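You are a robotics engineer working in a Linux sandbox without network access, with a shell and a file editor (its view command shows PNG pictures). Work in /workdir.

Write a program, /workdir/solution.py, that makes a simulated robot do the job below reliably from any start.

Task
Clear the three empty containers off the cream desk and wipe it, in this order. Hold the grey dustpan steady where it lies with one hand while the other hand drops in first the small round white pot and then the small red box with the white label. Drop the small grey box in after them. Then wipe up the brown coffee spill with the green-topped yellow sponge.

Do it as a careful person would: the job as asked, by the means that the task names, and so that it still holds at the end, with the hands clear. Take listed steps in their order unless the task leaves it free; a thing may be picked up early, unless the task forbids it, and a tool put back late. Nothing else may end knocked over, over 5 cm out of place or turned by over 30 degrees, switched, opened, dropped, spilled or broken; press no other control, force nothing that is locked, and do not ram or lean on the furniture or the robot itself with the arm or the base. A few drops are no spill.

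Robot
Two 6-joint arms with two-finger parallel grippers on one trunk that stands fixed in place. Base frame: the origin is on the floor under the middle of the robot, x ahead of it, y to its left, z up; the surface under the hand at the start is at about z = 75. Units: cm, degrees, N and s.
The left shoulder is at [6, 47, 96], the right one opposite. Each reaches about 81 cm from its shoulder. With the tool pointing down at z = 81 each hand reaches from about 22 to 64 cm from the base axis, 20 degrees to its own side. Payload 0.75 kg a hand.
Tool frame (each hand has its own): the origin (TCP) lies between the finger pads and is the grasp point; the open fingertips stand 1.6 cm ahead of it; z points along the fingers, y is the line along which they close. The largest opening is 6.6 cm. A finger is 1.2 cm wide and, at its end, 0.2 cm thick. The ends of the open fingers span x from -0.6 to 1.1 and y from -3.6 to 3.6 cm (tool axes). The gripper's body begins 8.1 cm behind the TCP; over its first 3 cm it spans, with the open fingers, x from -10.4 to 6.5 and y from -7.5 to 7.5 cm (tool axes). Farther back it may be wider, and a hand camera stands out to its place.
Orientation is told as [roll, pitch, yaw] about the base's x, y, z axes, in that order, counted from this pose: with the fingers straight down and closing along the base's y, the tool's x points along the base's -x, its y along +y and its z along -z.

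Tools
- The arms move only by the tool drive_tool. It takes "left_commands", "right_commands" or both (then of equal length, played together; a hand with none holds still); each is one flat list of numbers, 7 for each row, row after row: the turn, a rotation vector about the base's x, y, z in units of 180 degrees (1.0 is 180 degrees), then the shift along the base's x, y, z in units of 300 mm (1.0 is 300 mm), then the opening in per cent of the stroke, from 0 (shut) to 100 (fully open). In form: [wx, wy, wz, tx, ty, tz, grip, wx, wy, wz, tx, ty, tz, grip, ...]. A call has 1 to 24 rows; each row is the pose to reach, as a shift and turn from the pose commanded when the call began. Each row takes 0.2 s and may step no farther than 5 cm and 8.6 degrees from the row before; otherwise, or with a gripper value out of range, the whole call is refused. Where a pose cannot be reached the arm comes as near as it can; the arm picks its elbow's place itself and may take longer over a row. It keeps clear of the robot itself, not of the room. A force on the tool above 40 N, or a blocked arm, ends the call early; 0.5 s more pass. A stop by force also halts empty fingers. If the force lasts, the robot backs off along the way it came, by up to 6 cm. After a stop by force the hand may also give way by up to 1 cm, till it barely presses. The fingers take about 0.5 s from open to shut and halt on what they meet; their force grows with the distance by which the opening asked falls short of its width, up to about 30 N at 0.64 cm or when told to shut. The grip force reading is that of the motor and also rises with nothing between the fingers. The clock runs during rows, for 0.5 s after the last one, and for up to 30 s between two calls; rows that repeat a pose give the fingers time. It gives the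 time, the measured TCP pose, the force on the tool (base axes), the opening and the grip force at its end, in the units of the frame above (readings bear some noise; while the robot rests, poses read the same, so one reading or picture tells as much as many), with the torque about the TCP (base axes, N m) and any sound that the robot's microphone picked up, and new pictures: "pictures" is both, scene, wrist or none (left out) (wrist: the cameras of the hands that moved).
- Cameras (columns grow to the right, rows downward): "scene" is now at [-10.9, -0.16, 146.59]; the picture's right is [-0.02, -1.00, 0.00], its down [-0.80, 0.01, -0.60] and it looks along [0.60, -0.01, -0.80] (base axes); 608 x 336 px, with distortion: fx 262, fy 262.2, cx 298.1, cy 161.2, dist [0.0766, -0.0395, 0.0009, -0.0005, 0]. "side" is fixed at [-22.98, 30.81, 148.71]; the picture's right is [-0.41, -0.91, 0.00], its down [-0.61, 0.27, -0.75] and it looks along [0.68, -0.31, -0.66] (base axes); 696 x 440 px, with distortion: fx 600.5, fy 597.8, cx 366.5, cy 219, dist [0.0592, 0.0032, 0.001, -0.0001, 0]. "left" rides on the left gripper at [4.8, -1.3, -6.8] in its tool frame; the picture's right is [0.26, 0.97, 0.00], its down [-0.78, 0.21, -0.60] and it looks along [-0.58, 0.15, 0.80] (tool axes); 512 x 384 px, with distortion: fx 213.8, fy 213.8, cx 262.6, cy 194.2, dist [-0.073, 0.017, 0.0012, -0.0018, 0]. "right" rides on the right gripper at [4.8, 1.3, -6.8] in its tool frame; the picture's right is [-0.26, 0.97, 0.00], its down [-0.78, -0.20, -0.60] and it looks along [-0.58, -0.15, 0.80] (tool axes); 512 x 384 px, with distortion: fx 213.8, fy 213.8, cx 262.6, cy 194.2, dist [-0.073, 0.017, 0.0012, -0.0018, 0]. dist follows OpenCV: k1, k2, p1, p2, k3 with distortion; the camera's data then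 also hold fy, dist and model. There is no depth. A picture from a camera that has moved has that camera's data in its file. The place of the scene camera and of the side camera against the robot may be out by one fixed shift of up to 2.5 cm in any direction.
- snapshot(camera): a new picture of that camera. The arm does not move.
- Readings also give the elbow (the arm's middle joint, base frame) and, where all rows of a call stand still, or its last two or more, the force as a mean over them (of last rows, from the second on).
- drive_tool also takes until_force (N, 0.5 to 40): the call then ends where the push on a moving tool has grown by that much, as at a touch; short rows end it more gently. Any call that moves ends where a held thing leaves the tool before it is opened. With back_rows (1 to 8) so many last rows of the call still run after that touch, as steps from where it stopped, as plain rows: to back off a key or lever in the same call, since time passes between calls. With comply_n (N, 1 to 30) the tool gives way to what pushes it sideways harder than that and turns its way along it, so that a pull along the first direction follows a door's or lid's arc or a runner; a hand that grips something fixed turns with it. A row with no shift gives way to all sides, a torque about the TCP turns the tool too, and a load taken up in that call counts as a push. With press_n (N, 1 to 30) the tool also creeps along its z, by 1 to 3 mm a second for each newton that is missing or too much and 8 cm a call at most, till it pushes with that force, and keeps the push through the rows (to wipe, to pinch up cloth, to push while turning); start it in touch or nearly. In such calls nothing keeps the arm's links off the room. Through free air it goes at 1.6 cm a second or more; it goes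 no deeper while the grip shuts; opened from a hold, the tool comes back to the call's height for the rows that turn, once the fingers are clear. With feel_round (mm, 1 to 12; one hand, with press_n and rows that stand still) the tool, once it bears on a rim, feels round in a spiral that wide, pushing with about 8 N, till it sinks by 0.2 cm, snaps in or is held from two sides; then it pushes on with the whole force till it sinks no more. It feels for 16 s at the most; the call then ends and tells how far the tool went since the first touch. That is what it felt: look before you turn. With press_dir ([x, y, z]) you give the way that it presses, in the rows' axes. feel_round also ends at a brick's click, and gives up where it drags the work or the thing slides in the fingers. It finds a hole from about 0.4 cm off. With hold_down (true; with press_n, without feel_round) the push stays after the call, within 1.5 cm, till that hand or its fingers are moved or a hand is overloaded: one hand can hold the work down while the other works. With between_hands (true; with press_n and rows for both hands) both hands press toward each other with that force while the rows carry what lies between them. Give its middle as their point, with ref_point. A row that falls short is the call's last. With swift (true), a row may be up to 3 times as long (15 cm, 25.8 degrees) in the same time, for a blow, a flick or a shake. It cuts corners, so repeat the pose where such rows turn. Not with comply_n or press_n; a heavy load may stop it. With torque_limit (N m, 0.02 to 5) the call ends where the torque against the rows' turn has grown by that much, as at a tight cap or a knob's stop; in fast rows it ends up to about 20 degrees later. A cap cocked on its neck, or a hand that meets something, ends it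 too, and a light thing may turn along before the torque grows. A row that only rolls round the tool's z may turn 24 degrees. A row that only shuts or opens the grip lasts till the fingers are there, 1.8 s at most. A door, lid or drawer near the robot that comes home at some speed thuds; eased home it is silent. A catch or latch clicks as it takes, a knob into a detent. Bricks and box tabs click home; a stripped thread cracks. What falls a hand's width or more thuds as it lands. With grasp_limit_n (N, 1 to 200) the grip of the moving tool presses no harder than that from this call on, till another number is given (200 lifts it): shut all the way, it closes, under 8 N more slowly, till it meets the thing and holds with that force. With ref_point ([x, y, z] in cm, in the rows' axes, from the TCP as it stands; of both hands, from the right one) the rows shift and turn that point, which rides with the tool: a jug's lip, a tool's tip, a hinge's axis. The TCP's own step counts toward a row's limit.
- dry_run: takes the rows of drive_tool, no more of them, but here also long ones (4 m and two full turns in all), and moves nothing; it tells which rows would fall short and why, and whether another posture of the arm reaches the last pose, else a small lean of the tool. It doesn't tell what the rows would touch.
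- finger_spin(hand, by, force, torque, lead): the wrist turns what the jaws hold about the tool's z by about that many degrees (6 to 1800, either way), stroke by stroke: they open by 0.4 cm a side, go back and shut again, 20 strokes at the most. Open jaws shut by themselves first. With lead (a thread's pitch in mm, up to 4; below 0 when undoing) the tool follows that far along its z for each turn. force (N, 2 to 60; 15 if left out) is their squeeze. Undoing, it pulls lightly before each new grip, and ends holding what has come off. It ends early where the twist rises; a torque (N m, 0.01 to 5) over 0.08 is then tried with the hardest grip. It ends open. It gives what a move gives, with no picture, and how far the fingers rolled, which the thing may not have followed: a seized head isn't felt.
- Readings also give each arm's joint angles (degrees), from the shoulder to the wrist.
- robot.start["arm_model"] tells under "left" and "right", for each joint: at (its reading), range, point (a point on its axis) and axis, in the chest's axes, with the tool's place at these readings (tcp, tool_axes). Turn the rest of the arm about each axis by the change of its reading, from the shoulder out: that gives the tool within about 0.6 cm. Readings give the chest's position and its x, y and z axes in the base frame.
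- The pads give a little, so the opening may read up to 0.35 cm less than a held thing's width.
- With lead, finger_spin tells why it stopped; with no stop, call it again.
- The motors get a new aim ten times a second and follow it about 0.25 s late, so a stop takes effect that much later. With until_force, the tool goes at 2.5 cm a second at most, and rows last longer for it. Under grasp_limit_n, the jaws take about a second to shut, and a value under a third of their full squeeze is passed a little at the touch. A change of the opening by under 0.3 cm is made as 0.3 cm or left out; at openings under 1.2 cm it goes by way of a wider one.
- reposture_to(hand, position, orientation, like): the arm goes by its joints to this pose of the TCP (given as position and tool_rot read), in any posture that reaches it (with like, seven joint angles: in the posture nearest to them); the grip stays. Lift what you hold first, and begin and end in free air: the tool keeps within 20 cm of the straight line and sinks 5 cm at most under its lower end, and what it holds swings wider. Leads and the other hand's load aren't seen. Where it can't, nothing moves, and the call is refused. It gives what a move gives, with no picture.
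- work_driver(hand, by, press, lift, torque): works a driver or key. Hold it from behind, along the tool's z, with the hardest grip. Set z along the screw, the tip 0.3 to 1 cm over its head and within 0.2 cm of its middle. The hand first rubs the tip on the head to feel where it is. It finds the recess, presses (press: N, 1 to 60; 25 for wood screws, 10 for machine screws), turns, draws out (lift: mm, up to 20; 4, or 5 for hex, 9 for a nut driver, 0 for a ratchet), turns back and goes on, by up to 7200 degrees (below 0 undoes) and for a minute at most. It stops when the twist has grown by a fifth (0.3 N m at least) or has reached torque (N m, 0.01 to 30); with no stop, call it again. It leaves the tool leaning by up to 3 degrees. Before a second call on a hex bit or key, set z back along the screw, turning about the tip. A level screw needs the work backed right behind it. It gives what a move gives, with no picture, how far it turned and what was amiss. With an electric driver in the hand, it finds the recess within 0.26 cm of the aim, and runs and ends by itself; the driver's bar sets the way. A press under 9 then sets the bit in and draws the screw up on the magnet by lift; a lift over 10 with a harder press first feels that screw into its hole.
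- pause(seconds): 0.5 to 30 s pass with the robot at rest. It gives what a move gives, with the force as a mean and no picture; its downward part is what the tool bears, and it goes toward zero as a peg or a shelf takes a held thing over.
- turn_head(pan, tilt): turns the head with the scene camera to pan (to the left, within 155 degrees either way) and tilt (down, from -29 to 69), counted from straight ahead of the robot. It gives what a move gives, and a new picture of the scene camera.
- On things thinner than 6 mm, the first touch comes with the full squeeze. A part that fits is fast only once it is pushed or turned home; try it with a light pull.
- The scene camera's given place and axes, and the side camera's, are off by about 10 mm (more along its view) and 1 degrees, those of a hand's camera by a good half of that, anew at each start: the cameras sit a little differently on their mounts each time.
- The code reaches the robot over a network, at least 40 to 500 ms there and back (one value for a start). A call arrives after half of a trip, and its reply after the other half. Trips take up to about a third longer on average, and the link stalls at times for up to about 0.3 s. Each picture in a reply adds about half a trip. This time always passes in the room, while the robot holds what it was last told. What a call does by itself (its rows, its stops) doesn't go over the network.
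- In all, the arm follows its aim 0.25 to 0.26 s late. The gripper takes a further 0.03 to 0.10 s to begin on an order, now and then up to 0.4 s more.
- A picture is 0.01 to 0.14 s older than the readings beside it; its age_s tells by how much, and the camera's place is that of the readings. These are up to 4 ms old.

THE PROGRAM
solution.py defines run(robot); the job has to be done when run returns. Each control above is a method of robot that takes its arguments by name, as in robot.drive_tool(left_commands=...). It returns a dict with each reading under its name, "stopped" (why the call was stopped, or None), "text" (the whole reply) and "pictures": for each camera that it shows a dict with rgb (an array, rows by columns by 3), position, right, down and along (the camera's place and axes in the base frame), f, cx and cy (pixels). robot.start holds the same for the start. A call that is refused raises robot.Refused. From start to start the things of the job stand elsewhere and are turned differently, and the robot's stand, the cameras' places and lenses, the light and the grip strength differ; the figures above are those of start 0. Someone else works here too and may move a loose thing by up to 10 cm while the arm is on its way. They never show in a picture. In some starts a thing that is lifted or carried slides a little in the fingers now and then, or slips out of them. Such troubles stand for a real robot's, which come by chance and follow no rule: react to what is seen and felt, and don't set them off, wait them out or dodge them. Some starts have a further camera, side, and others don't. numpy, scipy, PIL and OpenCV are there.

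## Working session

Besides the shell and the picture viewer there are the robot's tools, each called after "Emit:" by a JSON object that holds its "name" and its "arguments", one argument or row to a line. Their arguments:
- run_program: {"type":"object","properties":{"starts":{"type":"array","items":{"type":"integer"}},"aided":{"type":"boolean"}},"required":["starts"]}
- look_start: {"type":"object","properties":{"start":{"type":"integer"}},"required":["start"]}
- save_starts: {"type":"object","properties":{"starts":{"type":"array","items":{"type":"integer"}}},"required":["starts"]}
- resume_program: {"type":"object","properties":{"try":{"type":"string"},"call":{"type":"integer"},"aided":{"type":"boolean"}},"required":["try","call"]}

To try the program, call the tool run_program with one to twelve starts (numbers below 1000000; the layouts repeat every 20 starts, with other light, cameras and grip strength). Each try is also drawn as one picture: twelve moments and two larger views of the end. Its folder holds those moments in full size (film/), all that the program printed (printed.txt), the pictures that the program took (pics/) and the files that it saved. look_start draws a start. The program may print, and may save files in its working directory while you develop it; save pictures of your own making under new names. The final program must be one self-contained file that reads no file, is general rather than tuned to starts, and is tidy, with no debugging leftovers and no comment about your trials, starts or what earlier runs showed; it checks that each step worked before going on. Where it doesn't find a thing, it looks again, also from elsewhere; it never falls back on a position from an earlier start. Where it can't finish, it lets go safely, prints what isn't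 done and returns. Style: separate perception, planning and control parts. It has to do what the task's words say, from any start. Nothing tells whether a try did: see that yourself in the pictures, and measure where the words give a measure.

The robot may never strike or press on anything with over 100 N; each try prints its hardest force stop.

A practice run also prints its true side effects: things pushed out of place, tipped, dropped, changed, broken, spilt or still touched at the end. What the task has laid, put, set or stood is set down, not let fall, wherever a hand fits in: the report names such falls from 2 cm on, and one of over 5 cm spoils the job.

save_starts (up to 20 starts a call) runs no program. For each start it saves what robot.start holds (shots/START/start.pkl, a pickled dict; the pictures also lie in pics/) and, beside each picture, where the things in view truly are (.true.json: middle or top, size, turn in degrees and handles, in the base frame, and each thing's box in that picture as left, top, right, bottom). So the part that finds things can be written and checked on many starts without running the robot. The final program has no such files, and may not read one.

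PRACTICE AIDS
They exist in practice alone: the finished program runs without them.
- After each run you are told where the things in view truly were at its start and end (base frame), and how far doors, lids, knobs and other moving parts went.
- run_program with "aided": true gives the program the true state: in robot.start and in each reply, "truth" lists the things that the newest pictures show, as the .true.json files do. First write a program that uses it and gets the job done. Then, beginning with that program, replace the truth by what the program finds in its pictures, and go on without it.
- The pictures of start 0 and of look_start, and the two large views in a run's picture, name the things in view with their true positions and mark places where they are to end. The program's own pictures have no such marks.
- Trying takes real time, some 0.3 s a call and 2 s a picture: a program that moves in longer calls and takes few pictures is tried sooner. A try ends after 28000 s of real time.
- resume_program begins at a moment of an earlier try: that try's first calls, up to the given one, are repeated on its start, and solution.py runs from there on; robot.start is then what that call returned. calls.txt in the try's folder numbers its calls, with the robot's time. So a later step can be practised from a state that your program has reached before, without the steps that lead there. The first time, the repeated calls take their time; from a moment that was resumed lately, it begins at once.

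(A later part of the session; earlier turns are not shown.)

Emit:
{"name": "run_program", "arguments": {
  "starts": [21,23,24,25,26,27,28,29,30,31,32,33],
  "aided": true
}}

```text
start 21: the program ran to its end; ended at 306 s after 153 calls; force stops 0; side effects: none; picture: runs/015_start21/film.png
truly, at the start (base frame, cm): dustpan middle [33.8, -19.6, 78.2], turned 47.0 degrees; tablet pot middle [58.3, 11.1, 77.5], turned 70.0 degrees; spare parts box middle [33.2, 10.7, 75.9], turned -99.0 degrees; washer box middle [65.7, 13.7, 76.0], turned -36.0 degrees; sponge middle [55.0, 20.4, 76.6]; alcohol spray bottle trigger middle [44.7, 35.5, 94.5], turned to -0.0 degrees (shut 0.0, open 20.0); alcohol spray bottle middle [45.2, 38.5, 87.0], turned 80.0 degrees; degasser power switch middle [40.0, 49.9, 104.9], turned to -7.0 degrees (shut -7.0, open 7.0); short stack detector power switch middle [40.0, 49.0, 91.8], turned to -7.0 degrees (shut -7.0, open 7.0); short stack detector zero key middle [40.3, 53.0, 93.6], slid to -0.0 (shut 0.0, open 0.3); short stack detector lamp key middle [40.3, 53.0, 91.4], slid to -0.0 (shut 0.0, open 0.3); short stack pump power switch middle [40.0, 49.0, 78.2], turned to -7.0 degrees (shut -7.0, open 7.0); printer power switch middle [71.1, 4.5, 119.8], turned to 7.0 degrees (shut -7.0, open 7.0)
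truly, at the end (base frame, cm): dustpan middle [32.2, -18.5, 78.2], turned 49.0 degrees; tablet pot middle [34.6, -16.9, 77.9], turned 41.0 degrees; spare parts box middle [39.1, -12.6, 76.3], turned -70.0 degrees; washer box middle [31.1, -11.1, 76.4], turned -52.0 degrees; sponge middle [55.6, 18.9, 76.6]; alcohol spray bottle trigger middle [44.7, 35.5, 94.5], turned to -0.0 degrees (shut 0.0, open 20.0); short stack detector power switch middle [40.0, 49.0, 91.8], turned to -7.0 degrees (shut -7.0, open 7.0); alcohol spray bottle middle [45.2, 38.5, 87.0], turned 80.0 degrees; computer power key middle [55.9, -44.5, 85.0], slid to -0.0 (shut 0.0, open 0.3)
truly, parts that move: alcohol spray bottle trigger turns from 0 (shut) to 20 (open) degrees: -0 at the start, -0 to -0 on the way, -0 at the end; degasser power switch turns from -7 (shut) to 7 (open) degrees: -7 at the start, -7 to -7 on the way, -7 at the end; short stack detector power switch turns from -7 (shut) to 7 (open) degrees: -7 at the start, -7 to -7 on the way, -7 at the end; short stack detector zero key slides from 0 (shut) to 3 (open) mm: -0 at the start, -0 to -0 on the way, -0 at the end; short stack detector lamp key slides from 0 (shut) to 3 (open) mm: -0 at the start, -0 to -0 on the way, -0 at the end; short stack pump power switch turns from -7 (shut) to 7 (open) degrees: -7 at the start, -7 to -7 on the way, -7 at the end; printer power switch turns from -7 (shut) to 7 (open) degrees: 7 at the start, 7 to 7 on the way, 7 at the end; computer power key slides from 0 (shut) to 3 (open) mm: -0 at the start, -0 to -0 on the way, -0 at the end
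Done.
calls 154 cpu 26

start 23: the program ran to its end; ended at 296 s after 175 calls; force stops 0; side effects: none; picture: runs/015_start23/film.png
truly, at the start (base frame, cm): dustpan middle [37.2, -5.8, 78.2], turned 176.0 degrees; tablet pot middle [54.8, 12.4, 77.5], turned -176.0 degrees; spare parts box middle [28.1, 15.8, 75.9], turned -88.0 degrees; washer box middle [64.7, 20.6, 76.0], turned -169.0 degrees; sponge middle [54.0, 20.8, 76.6]; alcohol spray bottle trigger middle [39.7, 35.5, 94.5], turned to -0.0 degrees (shut 0.0, open 20.0); degasser power switch middle [35.0, 49.9, 104.9], turned to -7.0 degrees (shut -7.0, open 7.0); short stack detector power switch middle [35.0, 49.0, 91.8], turned to -7.0 degrees (shut -7.0, open 7.0); alcohol spray bottle middle [40.2, 38.5, 87.0], turned 80.0 degrees; short stack detector zero key middle [35.3, 53.0, 93.6], slid to -0.0 (shut 0.0, open 0.3); short stack detector lamp key middle [35.3, 53.0, 91.4], slid to -0.0 (shut 0.0, open 0.3); short stack pump power switch middle [35.0, 49.0, 78.2], turned to -7.0 degrees (shut -7.0, open 7.0); short stack pump test key middle [35.3, 53.0, 80.0], slid to -0.0 (shut 0.0, open 0.3); short stack pump run key middle [35.3, 53.0, 77.8], slid to -0.0 (shut 0.0, open 0.3); spare leak tray middle [59.1, 58.0, 110.9], turned -129.0 degrees; printer power switch middle [66.1, 4.5, 119.8], turned to 7.0 degrees (shut -7.0, open 7.0)
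truly, at the end (base frame, cm): dustpan middle [37.1, -5.4, 78.2], turned 176.0 degrees; tablet pot middle [34.8, 2.4, 77.9], turned 143.0 degrees; spare parts box middle [28.9, -3.2, 76.3], turned -85.0 degrees; washer box middle [33.3, -9.9, 76.4], turned 119.0 degrees; sponge middle [55.4, 20.3, 76.6]; degasser power switch middle [35.0, 49.9, 104.9], turned to -7.0 degrees (shut -7.0, open 7.0); alcohol spray bottle trigger middle [39.7, 35.5, 94.5], turned to -0.0 degrees (shut 0.0, open 20.0); short stack detector power switch middle [35.0, 49.0, 91.8], turned to -7.0 degrees (shut -7.0, open 7.0); alcohol spray bottle middle [40.2, 38.5, 87.0], turned 80.0 degrees; short stack pump power switch middle [35.0, 49.0, 78.2], turned to -7.0 degrees (shut -7.0, open 7.0); short stack detector door middle [36.0, 68.3, 95.1], turned to 0.0 degrees (shut 0.0, open 115.0)
truly, parts that move: alcohol spray bottle trigger turns from 0 (shut) to 20 (open) degrees: -0 at the start, -0 to -0 on the way, -0 at the end; degasser power switch turns from -7 (shut) to 7 (open) degrees: -7 at the start, -7 to -7 on the way, -7 at the end; short stack detector power switch turns from -7 (shut) to 7 (open) degrees: -7 at the start, -7 to -7 on the way, -7 at the end; short stack detector zero key slides from 0 (shut) to 3 (open) mm: -0 at the start, -0 to -0 on the way, -0 at the end; short stack detector lamp key slides from 0 (shut) to 3 (open) mm: -0 at the start, -0 to -0 on the way, -0 at the end; short stack pump power switch turns from -7 (shut) to 7 (open) degrees: -7 at the start, -7 to -7 on the way, -7 at the end; short stack pump test key slides from 0 (shut) to 3 (open) mm: -0 at the start, -0 to -0 on the way, -0 at the end; short stack pump run key slides from 0 (shut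) to 3 (open) mm: -0 at the start, -0 to -0 on the way, -0 at the end
Setback: the dustpan is not where it was.
Done.
calls 176 cpu 19

start 24: the program ran to its end; ended at 274 s after 173 calls; force stops 0; side effects: none; picture: runs/015_start24/film.png
truly, at the start (base frame, cm): dustpan middle [34.8, -13.9, 78.2], turned -11.0 degrees; tablet pot middle [47.7, 8.1, 77.5], turned -10.0 degrees; spare parts box middle [37.9, 8.4, 75.9], turned 4.0 degrees; washer box middle [58.9, 1.9, 76.0], turned 18.0 degrees; sponge middle [43.8, 20.6, 76.6]; alcohol spray bottle trigger middle [34.7, 30.5, 94.5], turned to -0.0 degrees (shut 0.0, open 20.0); alcohol spray bottle middle [35.2, 33.5, 87.0], turned 80.0 degrees; short stack detector power switch middle [30.0, 44.0, 91.8], turned to -7.0 degrees (shut -7.0, open 7.0); short stack detector zero key middle [30.3, 48.0, 93.6], slid to -0.0 (shut 0.0, open 0.3); short stack detector lamp key middle [30.3, 48.0, 91.4], slid to -0.0 (shut 0.0, open 0.3); printer power switch middle [61.1, -0.5, 119.8], turned to 7.0 degrees (shut -7.0, open 7.0); short stack pump power switch middle [30.0, 44.0, 78.2], turned to -7.0 degrees (shut -7.0, open 7.0); printer paper tray middle [70.3, 11.5, 117.4], slid to 0.0 (shut 0.0, open 17.0); short stack pump test key middle [30.3, 48.0, 80.0], slid to -0.0 (shut 0.0, open 0.3); short stack pump run key middle [30.3, 48.0, 77.8], slid to -0.0 (shut 0.0, open 0.3); spare leak tray middle [54.1, 53.0, 110.9], turned -129.0 degrees
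truly, at the end (base frame, cm): dustpan middle [34.6, -13.8, 78.2], turned -11.0 degrees; tablet pot middle [43.8, -6.8, 77.9], turned 3.0 degrees; spare parts box middle [39.4, -14.2, 76.3], turned -90.0 degrees; washer box middle [41.9, -23.1, 76.4], turned 73.0 degrees; sponge middle [34.6, 13.5, 76.6]; alcohol spray bottle trigger middle [34.7, 30.5, 94.5], turned to -0.0 degrees (shut 0.0, open 20.0); short stack detector power switch middle [30.0, 44.0, 91.8], turned to -7.0 degrees (shut -7.0, open 7.0); short stack detector lamp key middle [30.3, 48.0, 91.4], slid to -0.0 (shut 0.0, open 0.3); alcohol spray bottle middle [35.2, 33.5, 87.0], turned 80.0 degrees; computer power key middle [45.9, -49.5, 85.0], slid to -0.0 (shut 0.0, open 0.3); short stack detector door middle [31.1, 63.3, 95.1], turned to 0.0 degrees (shut 0.0, open 115.0); short stack pump test key middle [30.3, 48.0, 80.0], slid to -0.0 (shut 0.0, open 0.3); short stack pump power switch middle [30.0, 44.0, 78.2], turned to -7.0 degrees (shut -7.0, open 7.0); short stack pump run key middle [30.3, 48.0, 77.8], slid to -0.0 (shut 0.0, open 0.3); spare leak tray middle [54.1, 53.0, 110.9], turned -129.0 degrees
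truly, parts that move: alcohol spray bottle trigger turns from 0 (shut) to 20 (open) degrees: -0 at the start, -0 to -0 on the way, -0 at the end; short stack detector power switch turns from -7 (shut) to 7 (open) degrees: -7 at the start, -7 to -7 on the way, -7 at the end; short stack detector zero key slides from 0 (shut) to 3 (open) mm: -0 at the start, -0 to -0 on the way, -0 at the end; short stack detector lamp key slides from 0 (shut) to 3 (open) mm: -0 at the start, -0 to -0 on the way, -0 at the end; printer power switch turns from -7 (shut) to 7 (open) degrees: 7 at the start, 7 to 7 on the way, 7 at the end; short stack pump power switch turns from -7 (shut) to 7 (open) degrees: -7 at the start, -7 to -7 on the way, -7 at the end; printer paper tray slides from 0 (shut) to 170 (open) mm: 0 at the start, 0 to 0 on the way, 0 at the end; short stack pump test key slides from 0 (shut) to 3 (open) mm: -0 at the start, -0 to -0 on the way, -0 at the end
Setback: the sponge is not held.
Not done: wiping up the spill (the spill can't be seen).
calls 174 cpu 30

start 25: the program ran to its end; ended at 237 s after 145 calls; force stops 0; side effects: sponge was laid on the spill, not wiped over it; picture: runs/015_start25/film.png
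truly, at the start (base frame, cm): dustpan middle [37.3, -16.6, 78.2], turned 169.0 degrees; tablet pot middle [41.1, 11.1, 77.5], turned -72.0 degrees; spare parts box middle [22.9, 8.1, 75.9], turned 103.0 degrees; washer box middle [52.4, 3.4, 76.0], turned -106.0 degrees; sponge middle [50.8, 12.9, 76.6]; alcohol spray bottle trigger middle [34.7, 30.5, 94.5], turned to -0.0 degrees (shut 0.0, open 20.0); alcohol spray bottle middle [35.2, 33.5, 87.0], turned 80.0 degrees; short stack detector power switch middle [30.0, 44.0, 91.8], turned to -7.0 degrees (shut -7.0, open 7.0); short stack pump power switch middle [30.0, 44.0, 78.2], turned to -7.0 degrees (shut -7.0, open 7.0); short stack pump test key middle [30.3, 48.0, 80.0], slid to -0.0 (shut 0.0, open 0.3); short stack pump run key middle [30.3, 48.0, 77.8], slid to -0.0 (shut 0.0, open 0.3); printer power switch middle [61.1, -0.5, 119.8], turned to 7.0 degrees (shut -7.0, open 7.0); printer paper tray middle [70.3, 11.5, 117.4], slid to 0.0 (shut 0.0, open 17.0); paper pack middle [73.3, 11.5, 117.4], turned -90.0 degrees; yellow duster middle [76.7, 30.9, 116.8], its own corners [[78.9, 34.1, 116.1], [70.4, 29.1, 116.1], [83.2, 25.6, 117.4], [82.6, 37.1, 116.1]], 52% lying open; spare parts box middle [70.0, -9.5, 118.5], turned -90.0 degrees
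truly, at the end (base frame, cm): dustpan middle [37.2, -16.4, 78.2], turned 168.0 degrees; tablet pot middle [32.3, -9.1, 77.9], turned -111.0 degrees; spare parts box middle [22.9, 8.1, 75.9], turned 103.0 degrees; washer box middle [52.4, 3.4, 76.0], turned -106.0 degrees; sponge middle [50.8, 12.9, 76.6]; alcohol spray bottle trigger middle [34.7, 30.5, 94.5], turned to -0.0 degrees (shut 0.0, open 20.0); short stack detector power switch middle [30.0, 44.0, 91.8], turned to -7.0 degrees (shut -7.0, open 7.0); short stack detector lamp key middle [30.3, 48.0, 91.4], slid to -0.0 (shut 0.0, open 0.3); alcohol spray bottle middle [35.2, 33.5, 87.0], turned 80.0 degrees; computer power key middle [45.9, -49.5, 85.0], slid to -0.0 (shut 0.0, open 0.3); short stack detector door middle [31.0, 63.3, 95.1], turned to 0.0 degrees (shut 0.0, open 115.0); short stack pump power switch middle [30.0, 44.0, 78.2], turned to -7.0 degrees (shut -7.0, open 7.0); short stack pump test key middle [30.3, 48.0, 80.0], slid to -0.0 (shut 0.0, open 0.3); short stack pump run key middle [30.3, 48.0, 77.8], slid to -0.0 (shut 0.0, open 0.3); spare leak tray middle [54.1, 53.0, 110.9], turned -129.0 degrees
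truly, parts that move: alcohol spray bottle trigger turns from 0 (shut) to 20 (open) degrees: -0 at the start, -0 to -0 on the way, -0 at the end; short stack detector power switch turns from -7 (shut) to 7 (open) degrees: -7 at the start, -7 to -7 on the way, -7 at the end; short stack pump power switch turns from -7 (shut) to 7 (open) degrees: -7 at the start, -7 to -7 on the way, -7 at the end; short stack pump test key slides from 0 (shut) to 3 (open) mm: -0 at the start, -0 to -0 on the way, -0 at the end; short stack pump run key slides from 0 (shut) to 3 (open) mm: -0 at the start, -0 to -0 on the way, -0 at the end; printer power switch turns from -7 (shut) to 7 (open) degrees: 7 at the start, 7 to 7 on the way, 7 at the end; printer paper tray slides from 0 (shut) to 170 (open) mm: 0 at the start, 0 to 0 on the way, 0 at the end; computer power key slides from 0 (shut) to 3 (open) mm: -0 at the start, -0 to -0 on the way, -0 at the end
Setback: the left hand met something on its way down.
Setback: the red box is not where it was.
Setback: the left hand met something on its way down.
Setback: the left hand met something on its way down.
Setback: the left hand met something on its way down.
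Setback: the left hand met something on its way down.
Not done: dropping in the red box, dropping in the grey box, wiping up the spill (too many setbacks).
calls 146 cpu 25

start 26: the program ran to its end; ended at 279 s after 190 calls; force stops 0; side effects: none; picture: runs/015_start26/film.png
truly, at the start (base frame, cm): dustpan middle [39.7, -15.9, 78.2], turned -12.0 degrees; tablet pot middle [42.5, 8.6, 77.5], turned -20.0 degrees; spare parts box middle [33.7, 5.5, 75.9], turned 23.0 degrees; washer box middle [61.7, 4.3, 76.0], turned -164.0 degrees; sponge middle [50.6, 20.5, 76.6]; alcohol spray bottle trigger middle [39.7, 30.5, 94.5], turned to -0.0 degrees (shut 0.0, open 20.0); alcohol spray bottle middle [40.2, 33.5, 87.0], turned 80.0 degrees; degasser power switch middle [35.0, 44.9, 104.9], turned to -7.0 degrees (shut -7.0, open 7.0); short stack detector power switch middle [35.0, 44.0, 91.8], turned to -7.0 degrees (shut -7.0, open 7.0); short stack detector zero key middle [35.3, 48.0, 93.6], slid to -0.0 (shut 0.0, open 0.3); short stack detector lamp key middle [35.3, 48.0, 91.4], slid to -0.0 (shut 0.0, open 0.3); short stack pump power switch middle [35.0, 44.0, 78.2], turned to -7.0 degrees (shut -7.0, open 7.0); printer power switch middle [66.1, -0.5, 119.8], turned to 7.0 degrees (shut -7.0, open 7.0); short stack pump test key middle [35.3, 48.0, 80.0], slid to -0.0 (shut 0.0, open 0.3); desk drawer middle [45.3, -4.5, 61.0], slid to 0.0 (shut 0.0, open 30.0); short stack pump run key middle [35.3, 48.0, 77.8], slid to -0.0 (shut 0.0, open 0.3)
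truly, at the end (base frame, cm): dustpan middle [39.8, -15.5, 78.2], turned -13.0 degrees; tablet pot middle [46.8, -13.4, 77.9], turned 7.0 degrees; spare parts box middle [44.6, -22.4, 76.3], turned 1.0 degrees; washer box middle [45.8, -8.1, 76.4], turned 116.0 degrees; sponge middle [37.2, 13.7, 76.6]; degasser power switch middle [35.0, 44.9, 104.9], turned to -7.0 degrees (shut -7.0, open 7.0); alcohol spray bottle trigger middle [39.7, 30.5, 94.5], turned to -0.0 degrees (shut 0.0, open 20.0); short stack detector power switch middle [35.0, 44.0, 91.8], turned to -7.0 degrees (shut -7.0, open 7.0); alcohol spray bottle middle [40.2, 33.5, 87.0], turned 80.0 degrees; short stack detector door middle [36.0, 63.3, 95.1], turned to 0.0 degrees (shut 0.0, open 115.0)
truly, parts that move: alcohol spray bottle trigger turns from 0 (shut) to 20 (open) degrees: -0 at the start, -0 to -0 on the way, -0 at the end; degasser power switch turns from -7 (shut) to 7 (open) degrees: -7 at the start, -7 to -7 on the way, -7 at the end; short stack detector power switch turns from -7 (shut) to 7 (open) degrees: -7 at the start, -7 to -7 on the way, -7 at the end; short stack detector zero key slides from 0 (shut) to 3 (open) mm: -0 at the start, -0 to -0 on the way, -0 at the end; short stack detector lamp key slides from 0 (shut) to 3 (open) mm: -0 at the start, -0 to -0 on the way, -0 at the end; short stack pump power switch turns from -7 (shut) to 7 (open) degrees: -7 at the start, -7 to -7 on the way, -7 at the end; printer power switch turns from -7 (shut) to 7 (open) degrees: 7 at the start, 7 to 7 on the way, 7 at the end; short stack pump test key slides from 0 (shut) to 3 (open) mm: -0 at the start, -0 to -0 on the way, -0 at the end
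Setback: the grey box is not held.
Setback: the grey box is not where it was.
Setback: the sponge is not held.
Not done: wiping up the spill (the spill can't be seen).
calls 191 cpu 29

start 27: the program ran to its end; ended at 236 s after 139 calls; force stops 0; side effects: sponge was laid on the spill, not wiped over it; picture: runs/015_start27/film.png
truly, at the start (base frame, cm): dustpan middle [39.8, -16.0, 78.2], turned -8.0 degrees; tablet pot middle [45.6, 7.5, 77.5], turned 93.0 degrees; spare parts box middle [34.1, 3.6, 75.9], turned -112.0 degrees; washer box middle [51.9, 6.0, 76.0], turned 171.0 degrees; sponge middle [49.9, 21.1, 76.6]; alcohol spray bottle trigger middle [34.7, 30.5, 94.5], turned to -0.0 degrees (shut 0.0, open 20.0); degasser power switch middle [30.0, 44.9, 104.9], turned to -7.0 degrees (shut -7.0, open 7.0); alcohol spray bottle middle [35.2, 33.5, 87.0], turned 80.0 degrees; short stack detector power switch middle [30.0, 44.0, 91.8], turned to -7.0 degrees (shut -7.0, open 7.0); short stack detector zero key middle [30.3, 48.0, 93.6], slid to -0.0 (shut 0.0, open 0.3); short stack detector lamp key middle [30.3, 48.0, 91.4], slid to -0.0 (shut 0.0, open 0.3); short stack pump power switch middle [30.0, 44.0, 78.2], turned to -7.0 degrees (shut -7.0, open 7.0); short stack pump test key middle [30.3, 48.0, 80.0], slid to -0.0 (shut 0.0, open 0.3); spare leak tray middle [54.1, 53.0, 110.9], turned -129.0 degrees; printer power switch middle [61.1, -0.5, 119.8], turned to 7.0 degrees (shut -7.0, open 7.0); short stack pump run key middle [30.3, 48.0, 77.8], slid to -0.0 (shut 0.0, open 0.3)
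truly, at the end (base frame, cm): dustpan middle [39.8, -15.7, 78.2], turned -8.0 degrees; tablet pot middle [49.8, -9.0, 77.9], turned 50.0 degrees; spare parts box middle [43.9, -9.7, 76.3], turned -54.0 degrees; washer box middle [46.7, -19.3, 76.4], turned 175.0 degrees; sponge middle [49.9, 21.1, 76.6]; degasser power switch middle [30.0, 44.9, 104.9], turned to -7.0 degrees (shut -7.0, open 7.0); alcohol spray bottle trigger middle [34.7, 30.5, 94.5], turned to -0.0 degrees (shut 0.0, open 20.0); short stack detector power switch middle [30.0, 44.0, 91.8], turned to -7.0 degrees (shut -7.0, open 7.0); alcohol spray bottle middle [35.2, 33.5, 87.0], turned 80.0 degrees; computer power key middle [45.9, -49.5, 85.0], slid to -0.0 (shut 0.0, open 0.3); short stack detector door middle [31.1, 63.3, 95.1], turned to 0.0 degrees (shut 0.0, open 115.0); spare leak tray middle [54.1, 53.0, 110.9], turned -129.0 degrees
truly, parts that move: alcohol spray bottle trigger turns from 0 (shut) to 20 (open) degrees: -0 at the start, -0 to -0 on the way, -0 at the end; degasser power switch turns from -7 (shut) to 7 (open) degrees: -7 at the start, -7 to -7 on the way, -7 at the end; short stack detector power switch turns from -7 (shut) to 7 (open) degrees: -7 at the start, -7 to -7 on the way, -7 at the end; short stack detector zero key slides from 0 (shut) to 3 (open) mm: -0 at the start, -0 to -0 on the way, -0 at the end; short stack detector lamp key slides from 0 (shut) to 3 (open) mm: -0 at the start, -0 to -0 on the way, -0 at the end; short stack pump power switch turns from -7 (shut) to 7 (open) degrees: -7 at the start, -7 to -7 on the way, -7 at the end; short stack pump test key slides from 0 (shut) to 3 (open) mm: -0 at the start, -0 to -0 on the way, -0 at the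 end; printer power switch turns from -7 (shut) to 7 (open) degrees: 7 at the start, 7 to 7 on the way, 7 at the end
Setback: the white pot is not where it was.
Setback: the left hand has no clear way.
Setback: the left hand has no clear way.
Setback: the left hand has no clear way.
Setback: the left hand has no clear way.
Setback: the left hand has no clear way.
Setback: the left hand has no clear way.
Not done: wiping up the spill (too many setbacks).
calls 140 cpu 42

start 28: the program ran to its end; ended at 206 s after 136 calls; force stops 0; side effects: sponge was laid on the spill, not wiped over it; picture: runs/015_start28/film.png
truly, at the start (base frame, cm): dustpan middle [38.4, -21.5, 78.2], turned -86.0 degrees; tablet pot middle [45.5, 3.7, 77.5], turned -131.0 degrees; spare parts box middle [27.2, 2.3, 75.9], turned -138.0 degrees; washer box middle [59.9, -4.1, 76.0], turned 87.0 degrees; sponge middle [47.4, 14.1, 76.6]; alcohol spray bottle trigger middle [34.7, 25.5, 94.5], turned to -0.0 degrees (shut 0.0, open 20.0); alcohol spray bottle middle [35.2, 28.5, 87.0], turned 80.0 degrees; degasser power switch middle [30.0, 39.9, 104.9], turned to -7.0 degrees (shut -7.0, open 7.0); short stack detector power switch middle [30.0, 39.0, 91.8], turned to -7.0 degrees (shut -7.0, open 7.0); printer power switch middle [61.1, -5.5, 119.8], turned to 7.0 degrees (shut -7.0, open 7.0); short stack detector zero key middle [30.3, 43.0, 93.6], slid to -0.0 (shut 0.0, open 0.3); short stack detector lamp key middle [30.3, 43.0, 91.4], slid to -0.0 (shut 0.0, open 0.3); printer paper tray middle [70.3, 6.5, 117.4], slid to 0.0 (shut 0.0, open 17.0); short stack pump power switch middle [30.0, 39.0, 78.2], turned to -7.0 degrees (shut -7.0, open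 7.0); spare parts box middle [70.0, -14.5, 118.5], turned -90.0 degrees; paper pack middle [73.3, 6.5, 117.4], turned -90.0 degrees
truly, at the end (base frame, cm): dustpan middle [38.3, -21.5, 78.2], turned -86.0 degrees; tablet pot middle [45.5, -24.7, 77.9], turned -155.0 degrees; spare parts box middle [38.4, -29.0, 76.3], turned -132.0 degrees; washer box middle [34.7, -24.5, 76.4], turned 179.0 degrees; sponge middle [47.4, 14.1, 76.6]; degasser power switch middle [30.0, 39.9, 104.9], turned to -7.0 degrees (shut -7.0, open 7.0); short stack detector power switch middle [30.0, 39.0, 91.8], turned to -7.0 degrees (shut -7.0, open 7.0); alcohol spray bottle trigger middle [34.7, 25.5, 94.5], turned to -0.0 degrees (shut 0.0, open 20.0); short stack detector door middle [31.0, 58.3, 95.1], turned to 0.0 degrees (shut 0.0, open 115.0); alcohol spray bottle middle [35.2, 28.5, 87.0], turned 80.0 degrees; spare leak tray middle [54.1, 48.0, 110.9], turned -129.0 degrees; computer power key middle [45.9, -54.5, 85.0], slid to -0.0 (shut 0.0, open 0.3); interface board case middle [46.0, 62.5, 108.5], turned -86.0 degrees; short stack pump door middle [31.0, 58.3, 81.8], turned to 0.0 degrees (shut 0.0, open 115.0)
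truly, parts that move: alcohol spray bottle trigger turns from 0 (shut) to 20 (open) degrees: -0 at the start, -0 to -0 on the way, -0 at the end; degasser power switch turns from -7 (shut) to 7 (open) degrees: -7 at the start, -7 to -7 on the way, -7 at the end; short stack detector power switch turns from -7 (shut) to 7 (open) degrees: -7 at the start, -7 to -7 on the way, -7 at the end; printer power switch turns from -7 (shut) to 7 (open) degrees: 7 at the start, 7 to 7 on the way, 7 at the end; short stack detector zero key slides from 0 (shut) to 3 (open) mm: -0 at the start, -0 to -0 on the way, -0 at the end; short stack detector lamp key slides from 0 (shut) to 3 (open) mm: -0 at the start, -0 to -0 on the way, -0 at the end; printer paper tray slides from 0 (shut) to 170 (open) mm: 0 at the start, 0 to 0 on the way, 0 at the end; short stack pump power switch turns from -7 (shut) to 7 (open) degrees: -7 at the start, -7 to -7 on the way, -7 at the end
Setback: the grey box has missed the dustpan.
Not done: dropping in the grey box, wiping up the spill (no hand can bring the grey box to the dustpan).
calls 137 cpu 25

start 29: the program ran to its end; ended at 244 s after 151 calls; force stops 1, the hardest at 40 N; side effects: none; picture: runs/015_start29/film.png
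truly, at the start (base frame, cm): dustpan middle [37.8, -14.3, 78.2], turned -161.0 degrees; tablet pot middle [37.3, 9.0, 77.5], turned 169.0 degrees; spare parts box middle [24.4, 8.6, 75.9], turned -157.0 degrees; washer box middle [58.8, 9.9, 76.0], turned 147.0 degrees; sponge middle [48.8, 16.2, 76.6]; alcohol spray bottle trigger middle [34.7, 30.5, 94.5], turned to -0.0 degrees (shut 0.0, open 20.0); alcohol spray bottle middle [35.2, 33.5, 87.0], turned 80.0 degrees; degasser power switch middle [30.0, 44.9, 104.9], turned to -7.0 degrees (shut -7.0, open 7.0); short stack detector power switch middle [30.0, 44.0, 91.8], turned to -7.0 degrees (shut -7.0, open 7.0); short stack detector zero key middle [30.3, 48.0, 93.6], slid to -0.0 (shut 0.0, open 0.3); short stack detector lamp key middle [30.3, 48.0, 91.4], slid to -0.0 (shut 0.0, open 0.3); short stack pump power switch middle [30.0, 44.0, 78.2], turned to -7.0 degrees (shut -7.0, open 7.0); printer power switch middle [61.1, -0.5, 119.8], turned to 7.0 degrees (shut -7.0, open 7.0); short stack pump test key middle [30.3, 48.0, 80.0], slid to -0.0 (shut 0.0, open 0.3); short stack pump run key middle [30.3, 48.0, 77.8], slid to -0.0 (shut 0.0, open 0.3); spare leak tray middle [54.1, 53.0, 110.9], turned -129.0 degrees
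truly, at the end (base frame, cm): dustpan middle [37.6, -14.1, 78.2], turned -162.0 degrees; tablet pot middle [33.1, -6.7, 77.9], turned -173.0 degrees; spare parts box middle [28.7, -12.9, 76.3], turned -97.0 degrees; washer box middle [35.1, -14.9, 76.4], turned 135.0 degrees; sponge middle [49.4, 14.5, 76.6]; degasser power switch middle [30.0, 44.9, 104.9], turned to -7.0 degrees (shut -7.0, open 7.0); alcohol spray bottle trigger middle [34.7, 30.5, 94.5], turned to -0.0 degrees (shut 0.0, open 20.0); short stack detector power switch middle [30.0, 44.0, 91.8], turned to -7.0 degrees (shut -7.0, open 7.0); short stack detector zero key middle [30.3, 48.0, 93.6], slid to -0.0 (shut 0.0, open 0.3); short stack detector lamp key middle [30.3, 48.0, 91.4], slid to -0.0 (shut 0.0, open 0.3); alcohol spray bottle middle [35.2, 33.5, 87.0], turned 80.0 degrees; computer power key middle [45.9, -49.5, 85.0], slid to -0.0 (shut 0.0, open 0.3); short stack detector door middle [31.0, 63.3, 95.1], turned to 0.0 degrees (shut 0.0, open 115.0); short stack pump power switch middle [30.0, 44.0, 78.2], turned to -7.0 degrees (shut -7.0, open 7.0); spare leak tray middle [54.1, 53.0, 110.9], turned -129.0 degrees; interface board case middle [46.0, 67.5, 108.5], turned -86.0 degrees
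truly, parts that move: alcohol spray bottle trigger turns from 0 (shut) to 20 (open) degrees: -0 at the start, -0 to -0 on the way, -0 at the end; degasser power switch turns from -7 (shut) to 7 (open) degrees: -7 at the start, -7 to -7 on the way, -7 at the end; short stack detector power switch turns from -7 (shut) to 7 (open) degrees: -7 at the start, -7 to -7 on the way, -7 at the end; short stack detector zero key slides from 0 (shut) to 3 (open) mm: -0 at the start, -0 to -0 on the way, -0 at the end; short stack detector lamp key slides from 0 (shut) to 3 (open) mm: -0 at the start, -0 to -0 on the way, -0 at the end; short stack pump power switch turns from -7 (shut) to 7 (open) degrees: -7 at the start, -7 to -7 on the way, -7 at the end; printer power switch turns from -7 (shut) to 7 (open) degrees: 7 at the start, 7 to 7 on the way, 7 at the end; short stack pump test key slides from 0 (shut) to 3 (open) mm: -0 at the start, -0 to -0 on the way, -0 at the end
Setback: stopped in row 3 (left hand): the force on the tool passed its limit at 40 N (the readings are from after the stop); the commanded pose is now the measured one.
Done.
calls 152 cpu 23

start 30: the program ran to its end; ended at 272 s after 172 calls; force stops 1, the hardest at 42 N; side effects: none; picture: runs/015_start30/film.png
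truly, at the start (base frame, cm): dustpan middle [37.0, -22.1, 78.2], turned -10.0 degrees; tablet pot middle [53.0, 6.1, 77.5], turned -151.0 degrees; spare parts box middle [35.9, 2.5, 75.9], turned 4.0 degrees; washer box middle [44.8, 5.0, 76.0], turned 122.0 degrees; sponge middle [56.3, 15.8, 76.6]; alcohol spray bottle trigger middle [39.7, 30.5, 94.5], turned to -0.0 degrees (shut 0.0, open 20.0); alcohol spray bottle middle [40.2, 33.5, 87.0], turned 80.0 degrees; short stack detector power switch middle [35.0, 44.0, 91.8], turned to -7.0 degrees (shut -7.0, open 7.0); short stack detector zero key middle [35.3, 48.0, 93.6], slid to -0.0 (shut 0.0, open 0.3); short stack detector lamp key middle [35.3, 48.0, 91.4], slid to -0.0 (shut 0.0, open 0.3); printer power switch middle [66.1, -0.5, 119.8], turned to 7.0 degrees (shut -7.0, open 7.0); short stack pump power switch middle [35.0, 44.0, 78.2], turned to -7.0 degrees (shut -7.0, open 7.0); short stack pump test key middle [35.3, 48.0, 80.0], slid to -0.0 (shut 0.0, open 0.3); desk drawer middle [45.3, -4.5, 61.0], slid to 0.0 (shut 0.0, open 30.0); short stack pump run key middle [35.3, 48.0, 77.8], slid to -0.0 (shut 0.0, open 0.3)
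truly, at the end (base frame, cm): dustpan middle [36.9, -22.7, 78.2], turned -8.0 degrees; tablet pot middle [46.4, -17.0, 77.1], turned 169.0 degrees; spare parts box middle [40.1, -26.9, 76.3], turned 10.0 degrees; washer box middle [38.3, -17.8, 76.3], turned 81.0 degrees; sponge middle [58.2, 15.6, 76.6]; alcohol spray bottle trigger middle [39.7, 30.5, 94.5], turned to -0.0 degrees (shut 0.0, open 20.0); short stack detector power switch middle [35.0, 44.0, 91.8], turned to -7.0 degrees (shut -7.0, open 7.0); alcohol spray bottle middle [40.2, 33.5, 87.0], turned 80.0 degrees; computer power key middle [50.9, -49.5, 85.0], slid to -0.0 (shut 0.0, open 0.3); short stack pump power switch middle [35.0, 44.0, 78.2], turned to -7.0 degrees (shut -7.0, open 7.0); short stack pump test key middle [35.3, 48.0, 80.0], slid to -0.0 (shut 0.0, open 0.3); short stack detector door middle [36.0, 63.3, 95.1], turned to 0.0 degrees (shut 0.0, open 115.0); short stack pump run key middle [35.3, 48.0, 77.8], slid to -0.0 (shut 0.0, open 0.3)
truly, parts that move: alcohol spray bottle trigger turns from 0 (shut) to 20 (open) degrees: -0 at the start, -0 to -0 on the way, -0 at the end; short stack detector power switch turns from -7 (shut) to 7 (open) degrees: -7 at the start, -7 to -7 on the way, -7 at the end; short stack detector zero key slides from 0 (shut) to 3 (open) mm: -0 at the start, -0 to -0 on the way, -0 at the end; short stack detector lamp key slides from 0 (shut) to 3 (open) mm: -0 at the start, -0 to -0 on the way, -0 at the end; printer power switch turns from -7 (shut) to 7 (open) degrees: 7 at the start, 7 to 7 on the way, 7 at the end; short stack pump power switch turns from -7 (shut) to 7 (open) degrees: -7 at the start, -7 to -7 on the way, -7 at the end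; short stack pump test key slides from 0 (shut) to 3 (open) mm: -0 at the start, -0 to -0 on the way, -0 at the end; desk drawer slides from 0 (shut) to 300 (open) mm: 0 at the start, 0 to 0 on the way, 0 at the end
Setback: the white pot is not held.
Setback: a move was refused: row 1 steps farther than a row can; nothing moved.
Setback: stopped in row 4 (left hand): the force on the tool passed its limit at 42 N (the readings are from after the stop); the commanded pose is now the measured one.
Done.
calls 173 cpu 30

start 31: the program ran to its end; ended at 169 s after 110 calls; force stops 0; side effects: sponge was laid on the spill, not wiped over it; picture: runs/015_start31/film.png
truly, at the start (base frame, cm): dustpan middle [44.2, -14.3, 78.2], turned 169.0 degrees; tablet pot middle [45.7, 8.4, 77.5], turned -32.0 degrees; spare parts box middle [38.3, 10.7, 75.9], turned -128.0 degrees; washer box middle [62.4, 24.0, 76.0], turned 105.0 degrees; sponge middle [52.5, 25.5, 76.6]; alcohol spray bottle trigger middle [39.7, 35.5, 94.5], turned to -0.0 degrees (shut 0.0, open 20.0); degasser power switch middle [35.0, 49.9, 104.9], turned to -7.0 degrees (shut -7.0, open 7.0); alcohol spray bottle middle [40.2, 38.5, 87.0], turned 80.0 degrees; short stack detector power switch middle [35.0, 49.0, 91.8], turned to -7.0 degrees (shut -7.0, open 7.0); short stack detector zero key middle [35.3, 53.0, 93.6], slid to -0.0 (shut 0.0, open 0.3); short stack detector lamp key middle [35.3, 53.0, 91.4], slid to -0.0 (shut 0.0, open 0.3); short stack pump power switch middle [35.0, 49.0, 78.2], turned to -7.0 degrees (shut -7.0, open 7.0); printer power switch middle [66.1, 4.5, 119.8], turned to 7.0 degrees (shut -7.0, open 7.0); short stack pump test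 key middle [35.3, 53.0, 80.0], slid to -0.0 (shut 0.0, open 0.3); short stack pump run key middle [35.3, 53.0, 77.8], slid to -0.0 (shut 0.0, open 0.3); spare leak tray middle [59.1, 58.0, 110.9], turned -129.0 degrees
truly, at the end (base frame, cm): dustpan middle [44.2, -14.2, 78.2], turned 169.0 degrees; tablet pot middle [42.6, -10.7, 77.9], turned -61.0 degrees; spare parts box middle [35.7, -13.7, 76.3], turned -53.0 degrees; washer box middle [62.4, 24.0, 76.0], turned 105.0 degrees; sponge middle [52.5, 25.5, 76.6]; degasser power switch middle [35.0, 49.9, 104.9], turned to -7.0 degrees (shut -7.0, open 7.0); alcohol spray bottle trigger middle [39.7, 35.5, 94.5], turned to -0.0 degrees (shut 0.0, open 20.0); short stack detector power switch middle [35.0, 49.0, 91.8], turned to -7.0 degrees (shut -7.0, open 7.0); short stack detector zero key middle [35.3, 53.0, 93.6], slid to -0.0 (shut 0.0, open 0.3); short stack detector lamp key middle [35.3, 53.0, 91.4], slid to -0.0 (shut 0.0, open 0.3); alcohol spray bottle middle [40.2, 38.5, 87.0], turned 80.0 degrees; computer power key middle [50.9, -44.5, 85.0], slid to -0.0 (shut 0.0, open 0.3); short stack pump power switch middle [35.0, 49.0, 78.2], turned to -7.0 degrees (shut -7.0, open 7.0); short stack pump test key middle [35.3, 53.0, 80.0], slid to -0.0 (shut 0.0, open 0.3); short stack detector door middle [36.0, 68.3, 95.1], turned to 0.0 degrees (shut 0.0, open 115.0)
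truly, parts that move: alcohol spray bottle trigger turns from 0 (shut) to 20 (open) degrees: -0 at the start, -0 to -0 on the way, -0 at the end; degasser power switch turns from -7 (shut) to 7 (open) degrees: -7 at the start, -7 to -7 on the way, -7 at the end; short stack detector power switch turns from -7 (shut) to 7 (open) degrees: -7 at the start, -7 to -7 on the way, -7 at the end; short stack detector zero key slides from 0 (shut) to 3 (open) mm: -0 at the start, -0 to -0 on the way, -0 at the end; short stack detector lamp key slides from 0 (shut) to 3 (open) mm: -0 at the start, -0 to -0 on the way, -0 at the end; short stack pump power switch turns from -7 (shut) to 7 (open) degrees: -7 at the start, -7 to -7 on the way, -7 at the end; printer power switch turns from -7 (shut) to 7 (open) degrees: 7 at the start, 7 to 7 on the way, 7 at the end; short stack pump test key slides from 0 (shut) to 3 (open) mm: -0 at the start, -0 to -0 on the way, -0 at the end
Setback: the grey box is not where it was.
Setback: the grey box is not where it was.
Setback: the grey box is not where it was.
Setback: the grey box is not where it was.
Setback: the grey box is not where it was.
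Setback: the grey box is not where it was.
Not done: dropping in the grey box, wiping up the spill (too many setbacks).
calls 111 cpu 30

start 32: the program ran to its end; ended at 255 s after 166 calls; force stops 1, the hardest at 40 N; side effects: none; picture: runs/015_start32/film.png
truly, at the start (base frame, cm): dustpan middle [41.0, -15.6, 78.2], turned 179.0 degrees; tablet pot middle [52.8, 0.8, 77.5], turned 170.0 degrees; spare parts box middle [43.7, 6.8, 75.9], turned -93.0 degrees; washer box middle [64.1, 12.1, 76.0], turned 20.0 degrees; sponge middle [52.8, 19.9, 76.6]; alcohol spray bottle trigger middle [39.7, 30.5, 94.5], turned to -0.0 degrees (shut 0.0, open 20.0); degasser power switch middle [35.0, 44.9, 104.9], turned to -7.0 degrees (shut -7.0, open 7.0); short stack detector power switch middle [35.0, 44.0, 91.8], turned to -7.0 degrees (shut -7.0, open 7.0); alcohol spray bottle middle [40.2, 33.5, 87.0], turned 80.0 degrees; short stack detector zero key middle [35.3, 48.0, 93.6], slid to -0.0 (shut 0.0, open 0.3); short stack detector lamp key middle [35.3, 48.0, 91.4], slid to -0.0 (shut 0.0, open 0.3); short stack pump power switch middle [35.0, 44.0, 78.2], turned to -7.0 degrees (shut -7.0, open 7.0); printer power switch middle [66.1, -0.5, 119.8], turned to 7.0 degrees (shut -7.0, open 7.0); short stack pump test key middle [35.3, 48.0, 80.0], slid to -0.0 (shut 0.0, open 0.3); desk drawer middle [45.3, -4.5, 61.0], slid to 0.0 (shut 0.0, open 30.0); short stack pump run key middle [35.3, 48.0, 77.8], slid to -0.0 (shut 0.0, open 0.3)
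truly, at the end (base frame, cm): dustpan middle [40.8, -15.2, 78.2], turned 178.0 degrees; tablet pot middle [39.3, -9.6, 77.9], turned 159.0 degrees; spare parts box middle [32.3, -9.3, 76.3], turned -73.0 degrees; washer box middle [33.1, -17.5, 76.4], turned -63.0 degrees; sponge middle [37.6, 15.0, 76.6]; degasser power switch middle [35.0, 44.9, 104.9], turned to -7.0 degrees (shut -7.0, open 7.0); alcohol spray bottle trigger middle [39.7, 30.5, 94.5], turned to -0.0 degrees (shut 0.0, open 20.0); short stack detector power switch middle [35.0, 44.0, 91.8], turned to -7.0 degrees (shut -7.0, open 7.0); alcohol spray bottle middle [40.2, 33.5, 87.0], turned 80.0 degrees; computer power key middle [50.9, -49.5, 85.0], slid to -0.0 (shut 0.0, open 0.3); short stack detector door middle [36.0, 63.3, 95.1], turned to 0.0 degrees (shut 0.0, open 115.0); short stack pump power switch middle [35.0, 44.0, 78.2], turned to -7.0 degrees (shut -7.0, open 7.0)
truly, parts that move: alcohol spray bottle trigger turns from 0 (shut) to 20 (open) degrees: -0 at the start, -0 to -0 on the way, -0 at the end; degasser power switch turns from -7 (shut) to 7 (open) degrees: -7 at the start, -7 to -7 on the way, -7 at the end; short stack detector power switch turns from -7 (shut) to 7 (open) degrees: -7 at the start, -7 to -7 on the way, -7 at the end; short stack detector zero key slides from 0 (shut) to 3 (open) mm: -0 at the start, -0 to -0 on the way, -0 at the end; short stack detector lamp key slides from 0 (shut) to 3 (open) mm: -0 at the start, -0 to -0 on the way, -0 at the end; short stack pump power switch turns from -7 (shut) to 7 (open) degrees: -7 at the start, -7 to -7 on the way, -7 at the end; printer power switch turns from -7 (shut) to 7 (open) degrees: 7 at the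 start, 7 to 7 on the way, 7 at the end; short stack pump test key slides from 0 (shut) to 3 (open) mm: -0 at the start, -0 to -0 on the way, -0 at the end
Setback: the sponge is not held.
Not done: wiping up the spill (the spill can't be seen).
calls 167 cpu 18

start 33: the program ran to its end; ended at 151 s after 91 calls; force stops 0; side effects: sponge was laid on the spill, not wiped over it; picture: runs/015_start33/film.png
truly, at the start (base frame, cm): dustpan middle [34.3, -16.9, 78.2], turned -27.0 degrees; tablet pot middle [50.4, 7.4, 77.5], turned 109.0 degrees; spare parts box middle [32.4, 7.2, 75.9], turned 47.0 degrees; washer box middle [57.4, 10.1, 76.0], turned 111.0 degrees; sponge middle [45.1, 16.0, 76.6]; alcohol spray bottle trigger middle [34.7, 30.5, 94.5], turned to -0.0 degrees (shut 0.0, open 20.0); degasser power switch middle [30.0, 44.9, 104.9], turned to -7.0 degrees (shut -7.0, open 7.0); alcohol spray bottle middle [35.2, 33.5, 87.0], turned 80.0 degrees; short stack detector power switch middle [30.0, 44.0, 91.8], turned to -7.0 degrees (shut -7.0, open 7.0); short stack detector zero key middle [30.3, 48.0, 93.6], slid to -0.0 (shut 0.0, open 0.3); short stack detector lamp key middle [30.3, 48.0, 91.4], slid to -0.0 (shut 0.0, open 0.3); printer power switch middle [61.1, -0.5, 119.8], turned to 7.0 degrees (shut -7.0, open 7.0); short stack pump power switch middle [30.0, 44.0, 78.2], turned to -7.0 degrees (shut -7.0, open 7.0); spare parts box middle [70.0, -9.5, 118.5], turned -90.0 degrees; short stack pump test key middle [30.3, 48.0, 80.0], slid to -0.0 (shut 0.0, open 0.3); printer paper tray middle [70.3, 11.5, 117.4], slid to 0.0 (shut 0.0, open 17.0)
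truly, at the end (base frame, cm): dustpan middle [34.0, -17.8, 78.2], turned -26.0 degrees; tablet pot middle [43.1, -12.1, 77.9], turned 96.0 degrees; spare parts box middle [37.8, -13.9, 76.3], turned 113.0 degrees; washer box middle [57.4, 10.1, 76.0], turned 111.0 degrees; sponge middle [45.1, 16.0, 76.6]; alcohol spray bottle trigger middle [34.7, 30.5, 94.5], turned to -0.0 degrees (shut 0.0, open 20.0); short stack detector power switch middle [30.0, 44.0, 91.8], turned to -7.0 degrees (shut -7.0, open 7.0); short stack detector zero key middle [30.3, 48.0, 93.6], slid to -0.0 (shut 0.0, open 0.3); short stack detector lamp key middle [30.3, 48.0, 91.4], slid to -0.0 (shut 0.0, open 0.3); alcohol spray bottle middle [35.2, 33.5, 87.0], turned 80.0 degrees; short stack detector door middle [31.1, 63.3, 95.1], turned to 0.0 degrees (shut 0.0, open 115.0); computer power key middle [45.9, -49.5, 85.0], slid to -0.0 (shut 0.0, open 0.3); short stack pump power switch middle [30.0, 44.0, 78.2], turned to -7.0 degrees (shut -7.0, open 7.0); spare leak tray middle [54.1, 53.0, 110.9], turned -129.0 degrees; interface board case middle [46.0, 67.5, 108.5], turned -86.0 degrees
truly, parts that move: alcohol spray bottle trigger turns from 0 (shut) to 20 (open) degrees: -0 at the start, -0 to -0 on the way, -0 at the end; degasser power switch turns from -7 (shut) to 7 (open) degrees: -7 at the start, -7 to -7 on the way, -7 at the end; short stack detector power switch turns from -7 (shut) to 7 (open) degrees: -7 at the start, -7 to -7 on the way, -7 at the end; short stack detector zero key slides from 0 (shut) to 3 (open) mm: -0 at the start, -0 to -0 on the way, -0 at the end; short stack detector lamp key slides from 0 (shut) to 3 (open) mm: -0 at the start, -0 to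 -0 on the way, -0 at the end; printer power switch turns from -7 (shut) to 7 (open) degrees: 7 at the start, 7 to 7 on the way, 7 at the end; short stack pump power switch turns from -7 (shut) to 7 (open) degrees: -7 at the start, -7 to -7 on the way, -7 at the end; short stack pump test key slides from 0 (shut) to 3 (open) mm: -0 at the start, -0 to -0 on the way, -0 at the end
Not done: dropping in the grey box, wiping up the spill (no hand can bring the grey box to the dustpan).
calls 92 cpu 18
```

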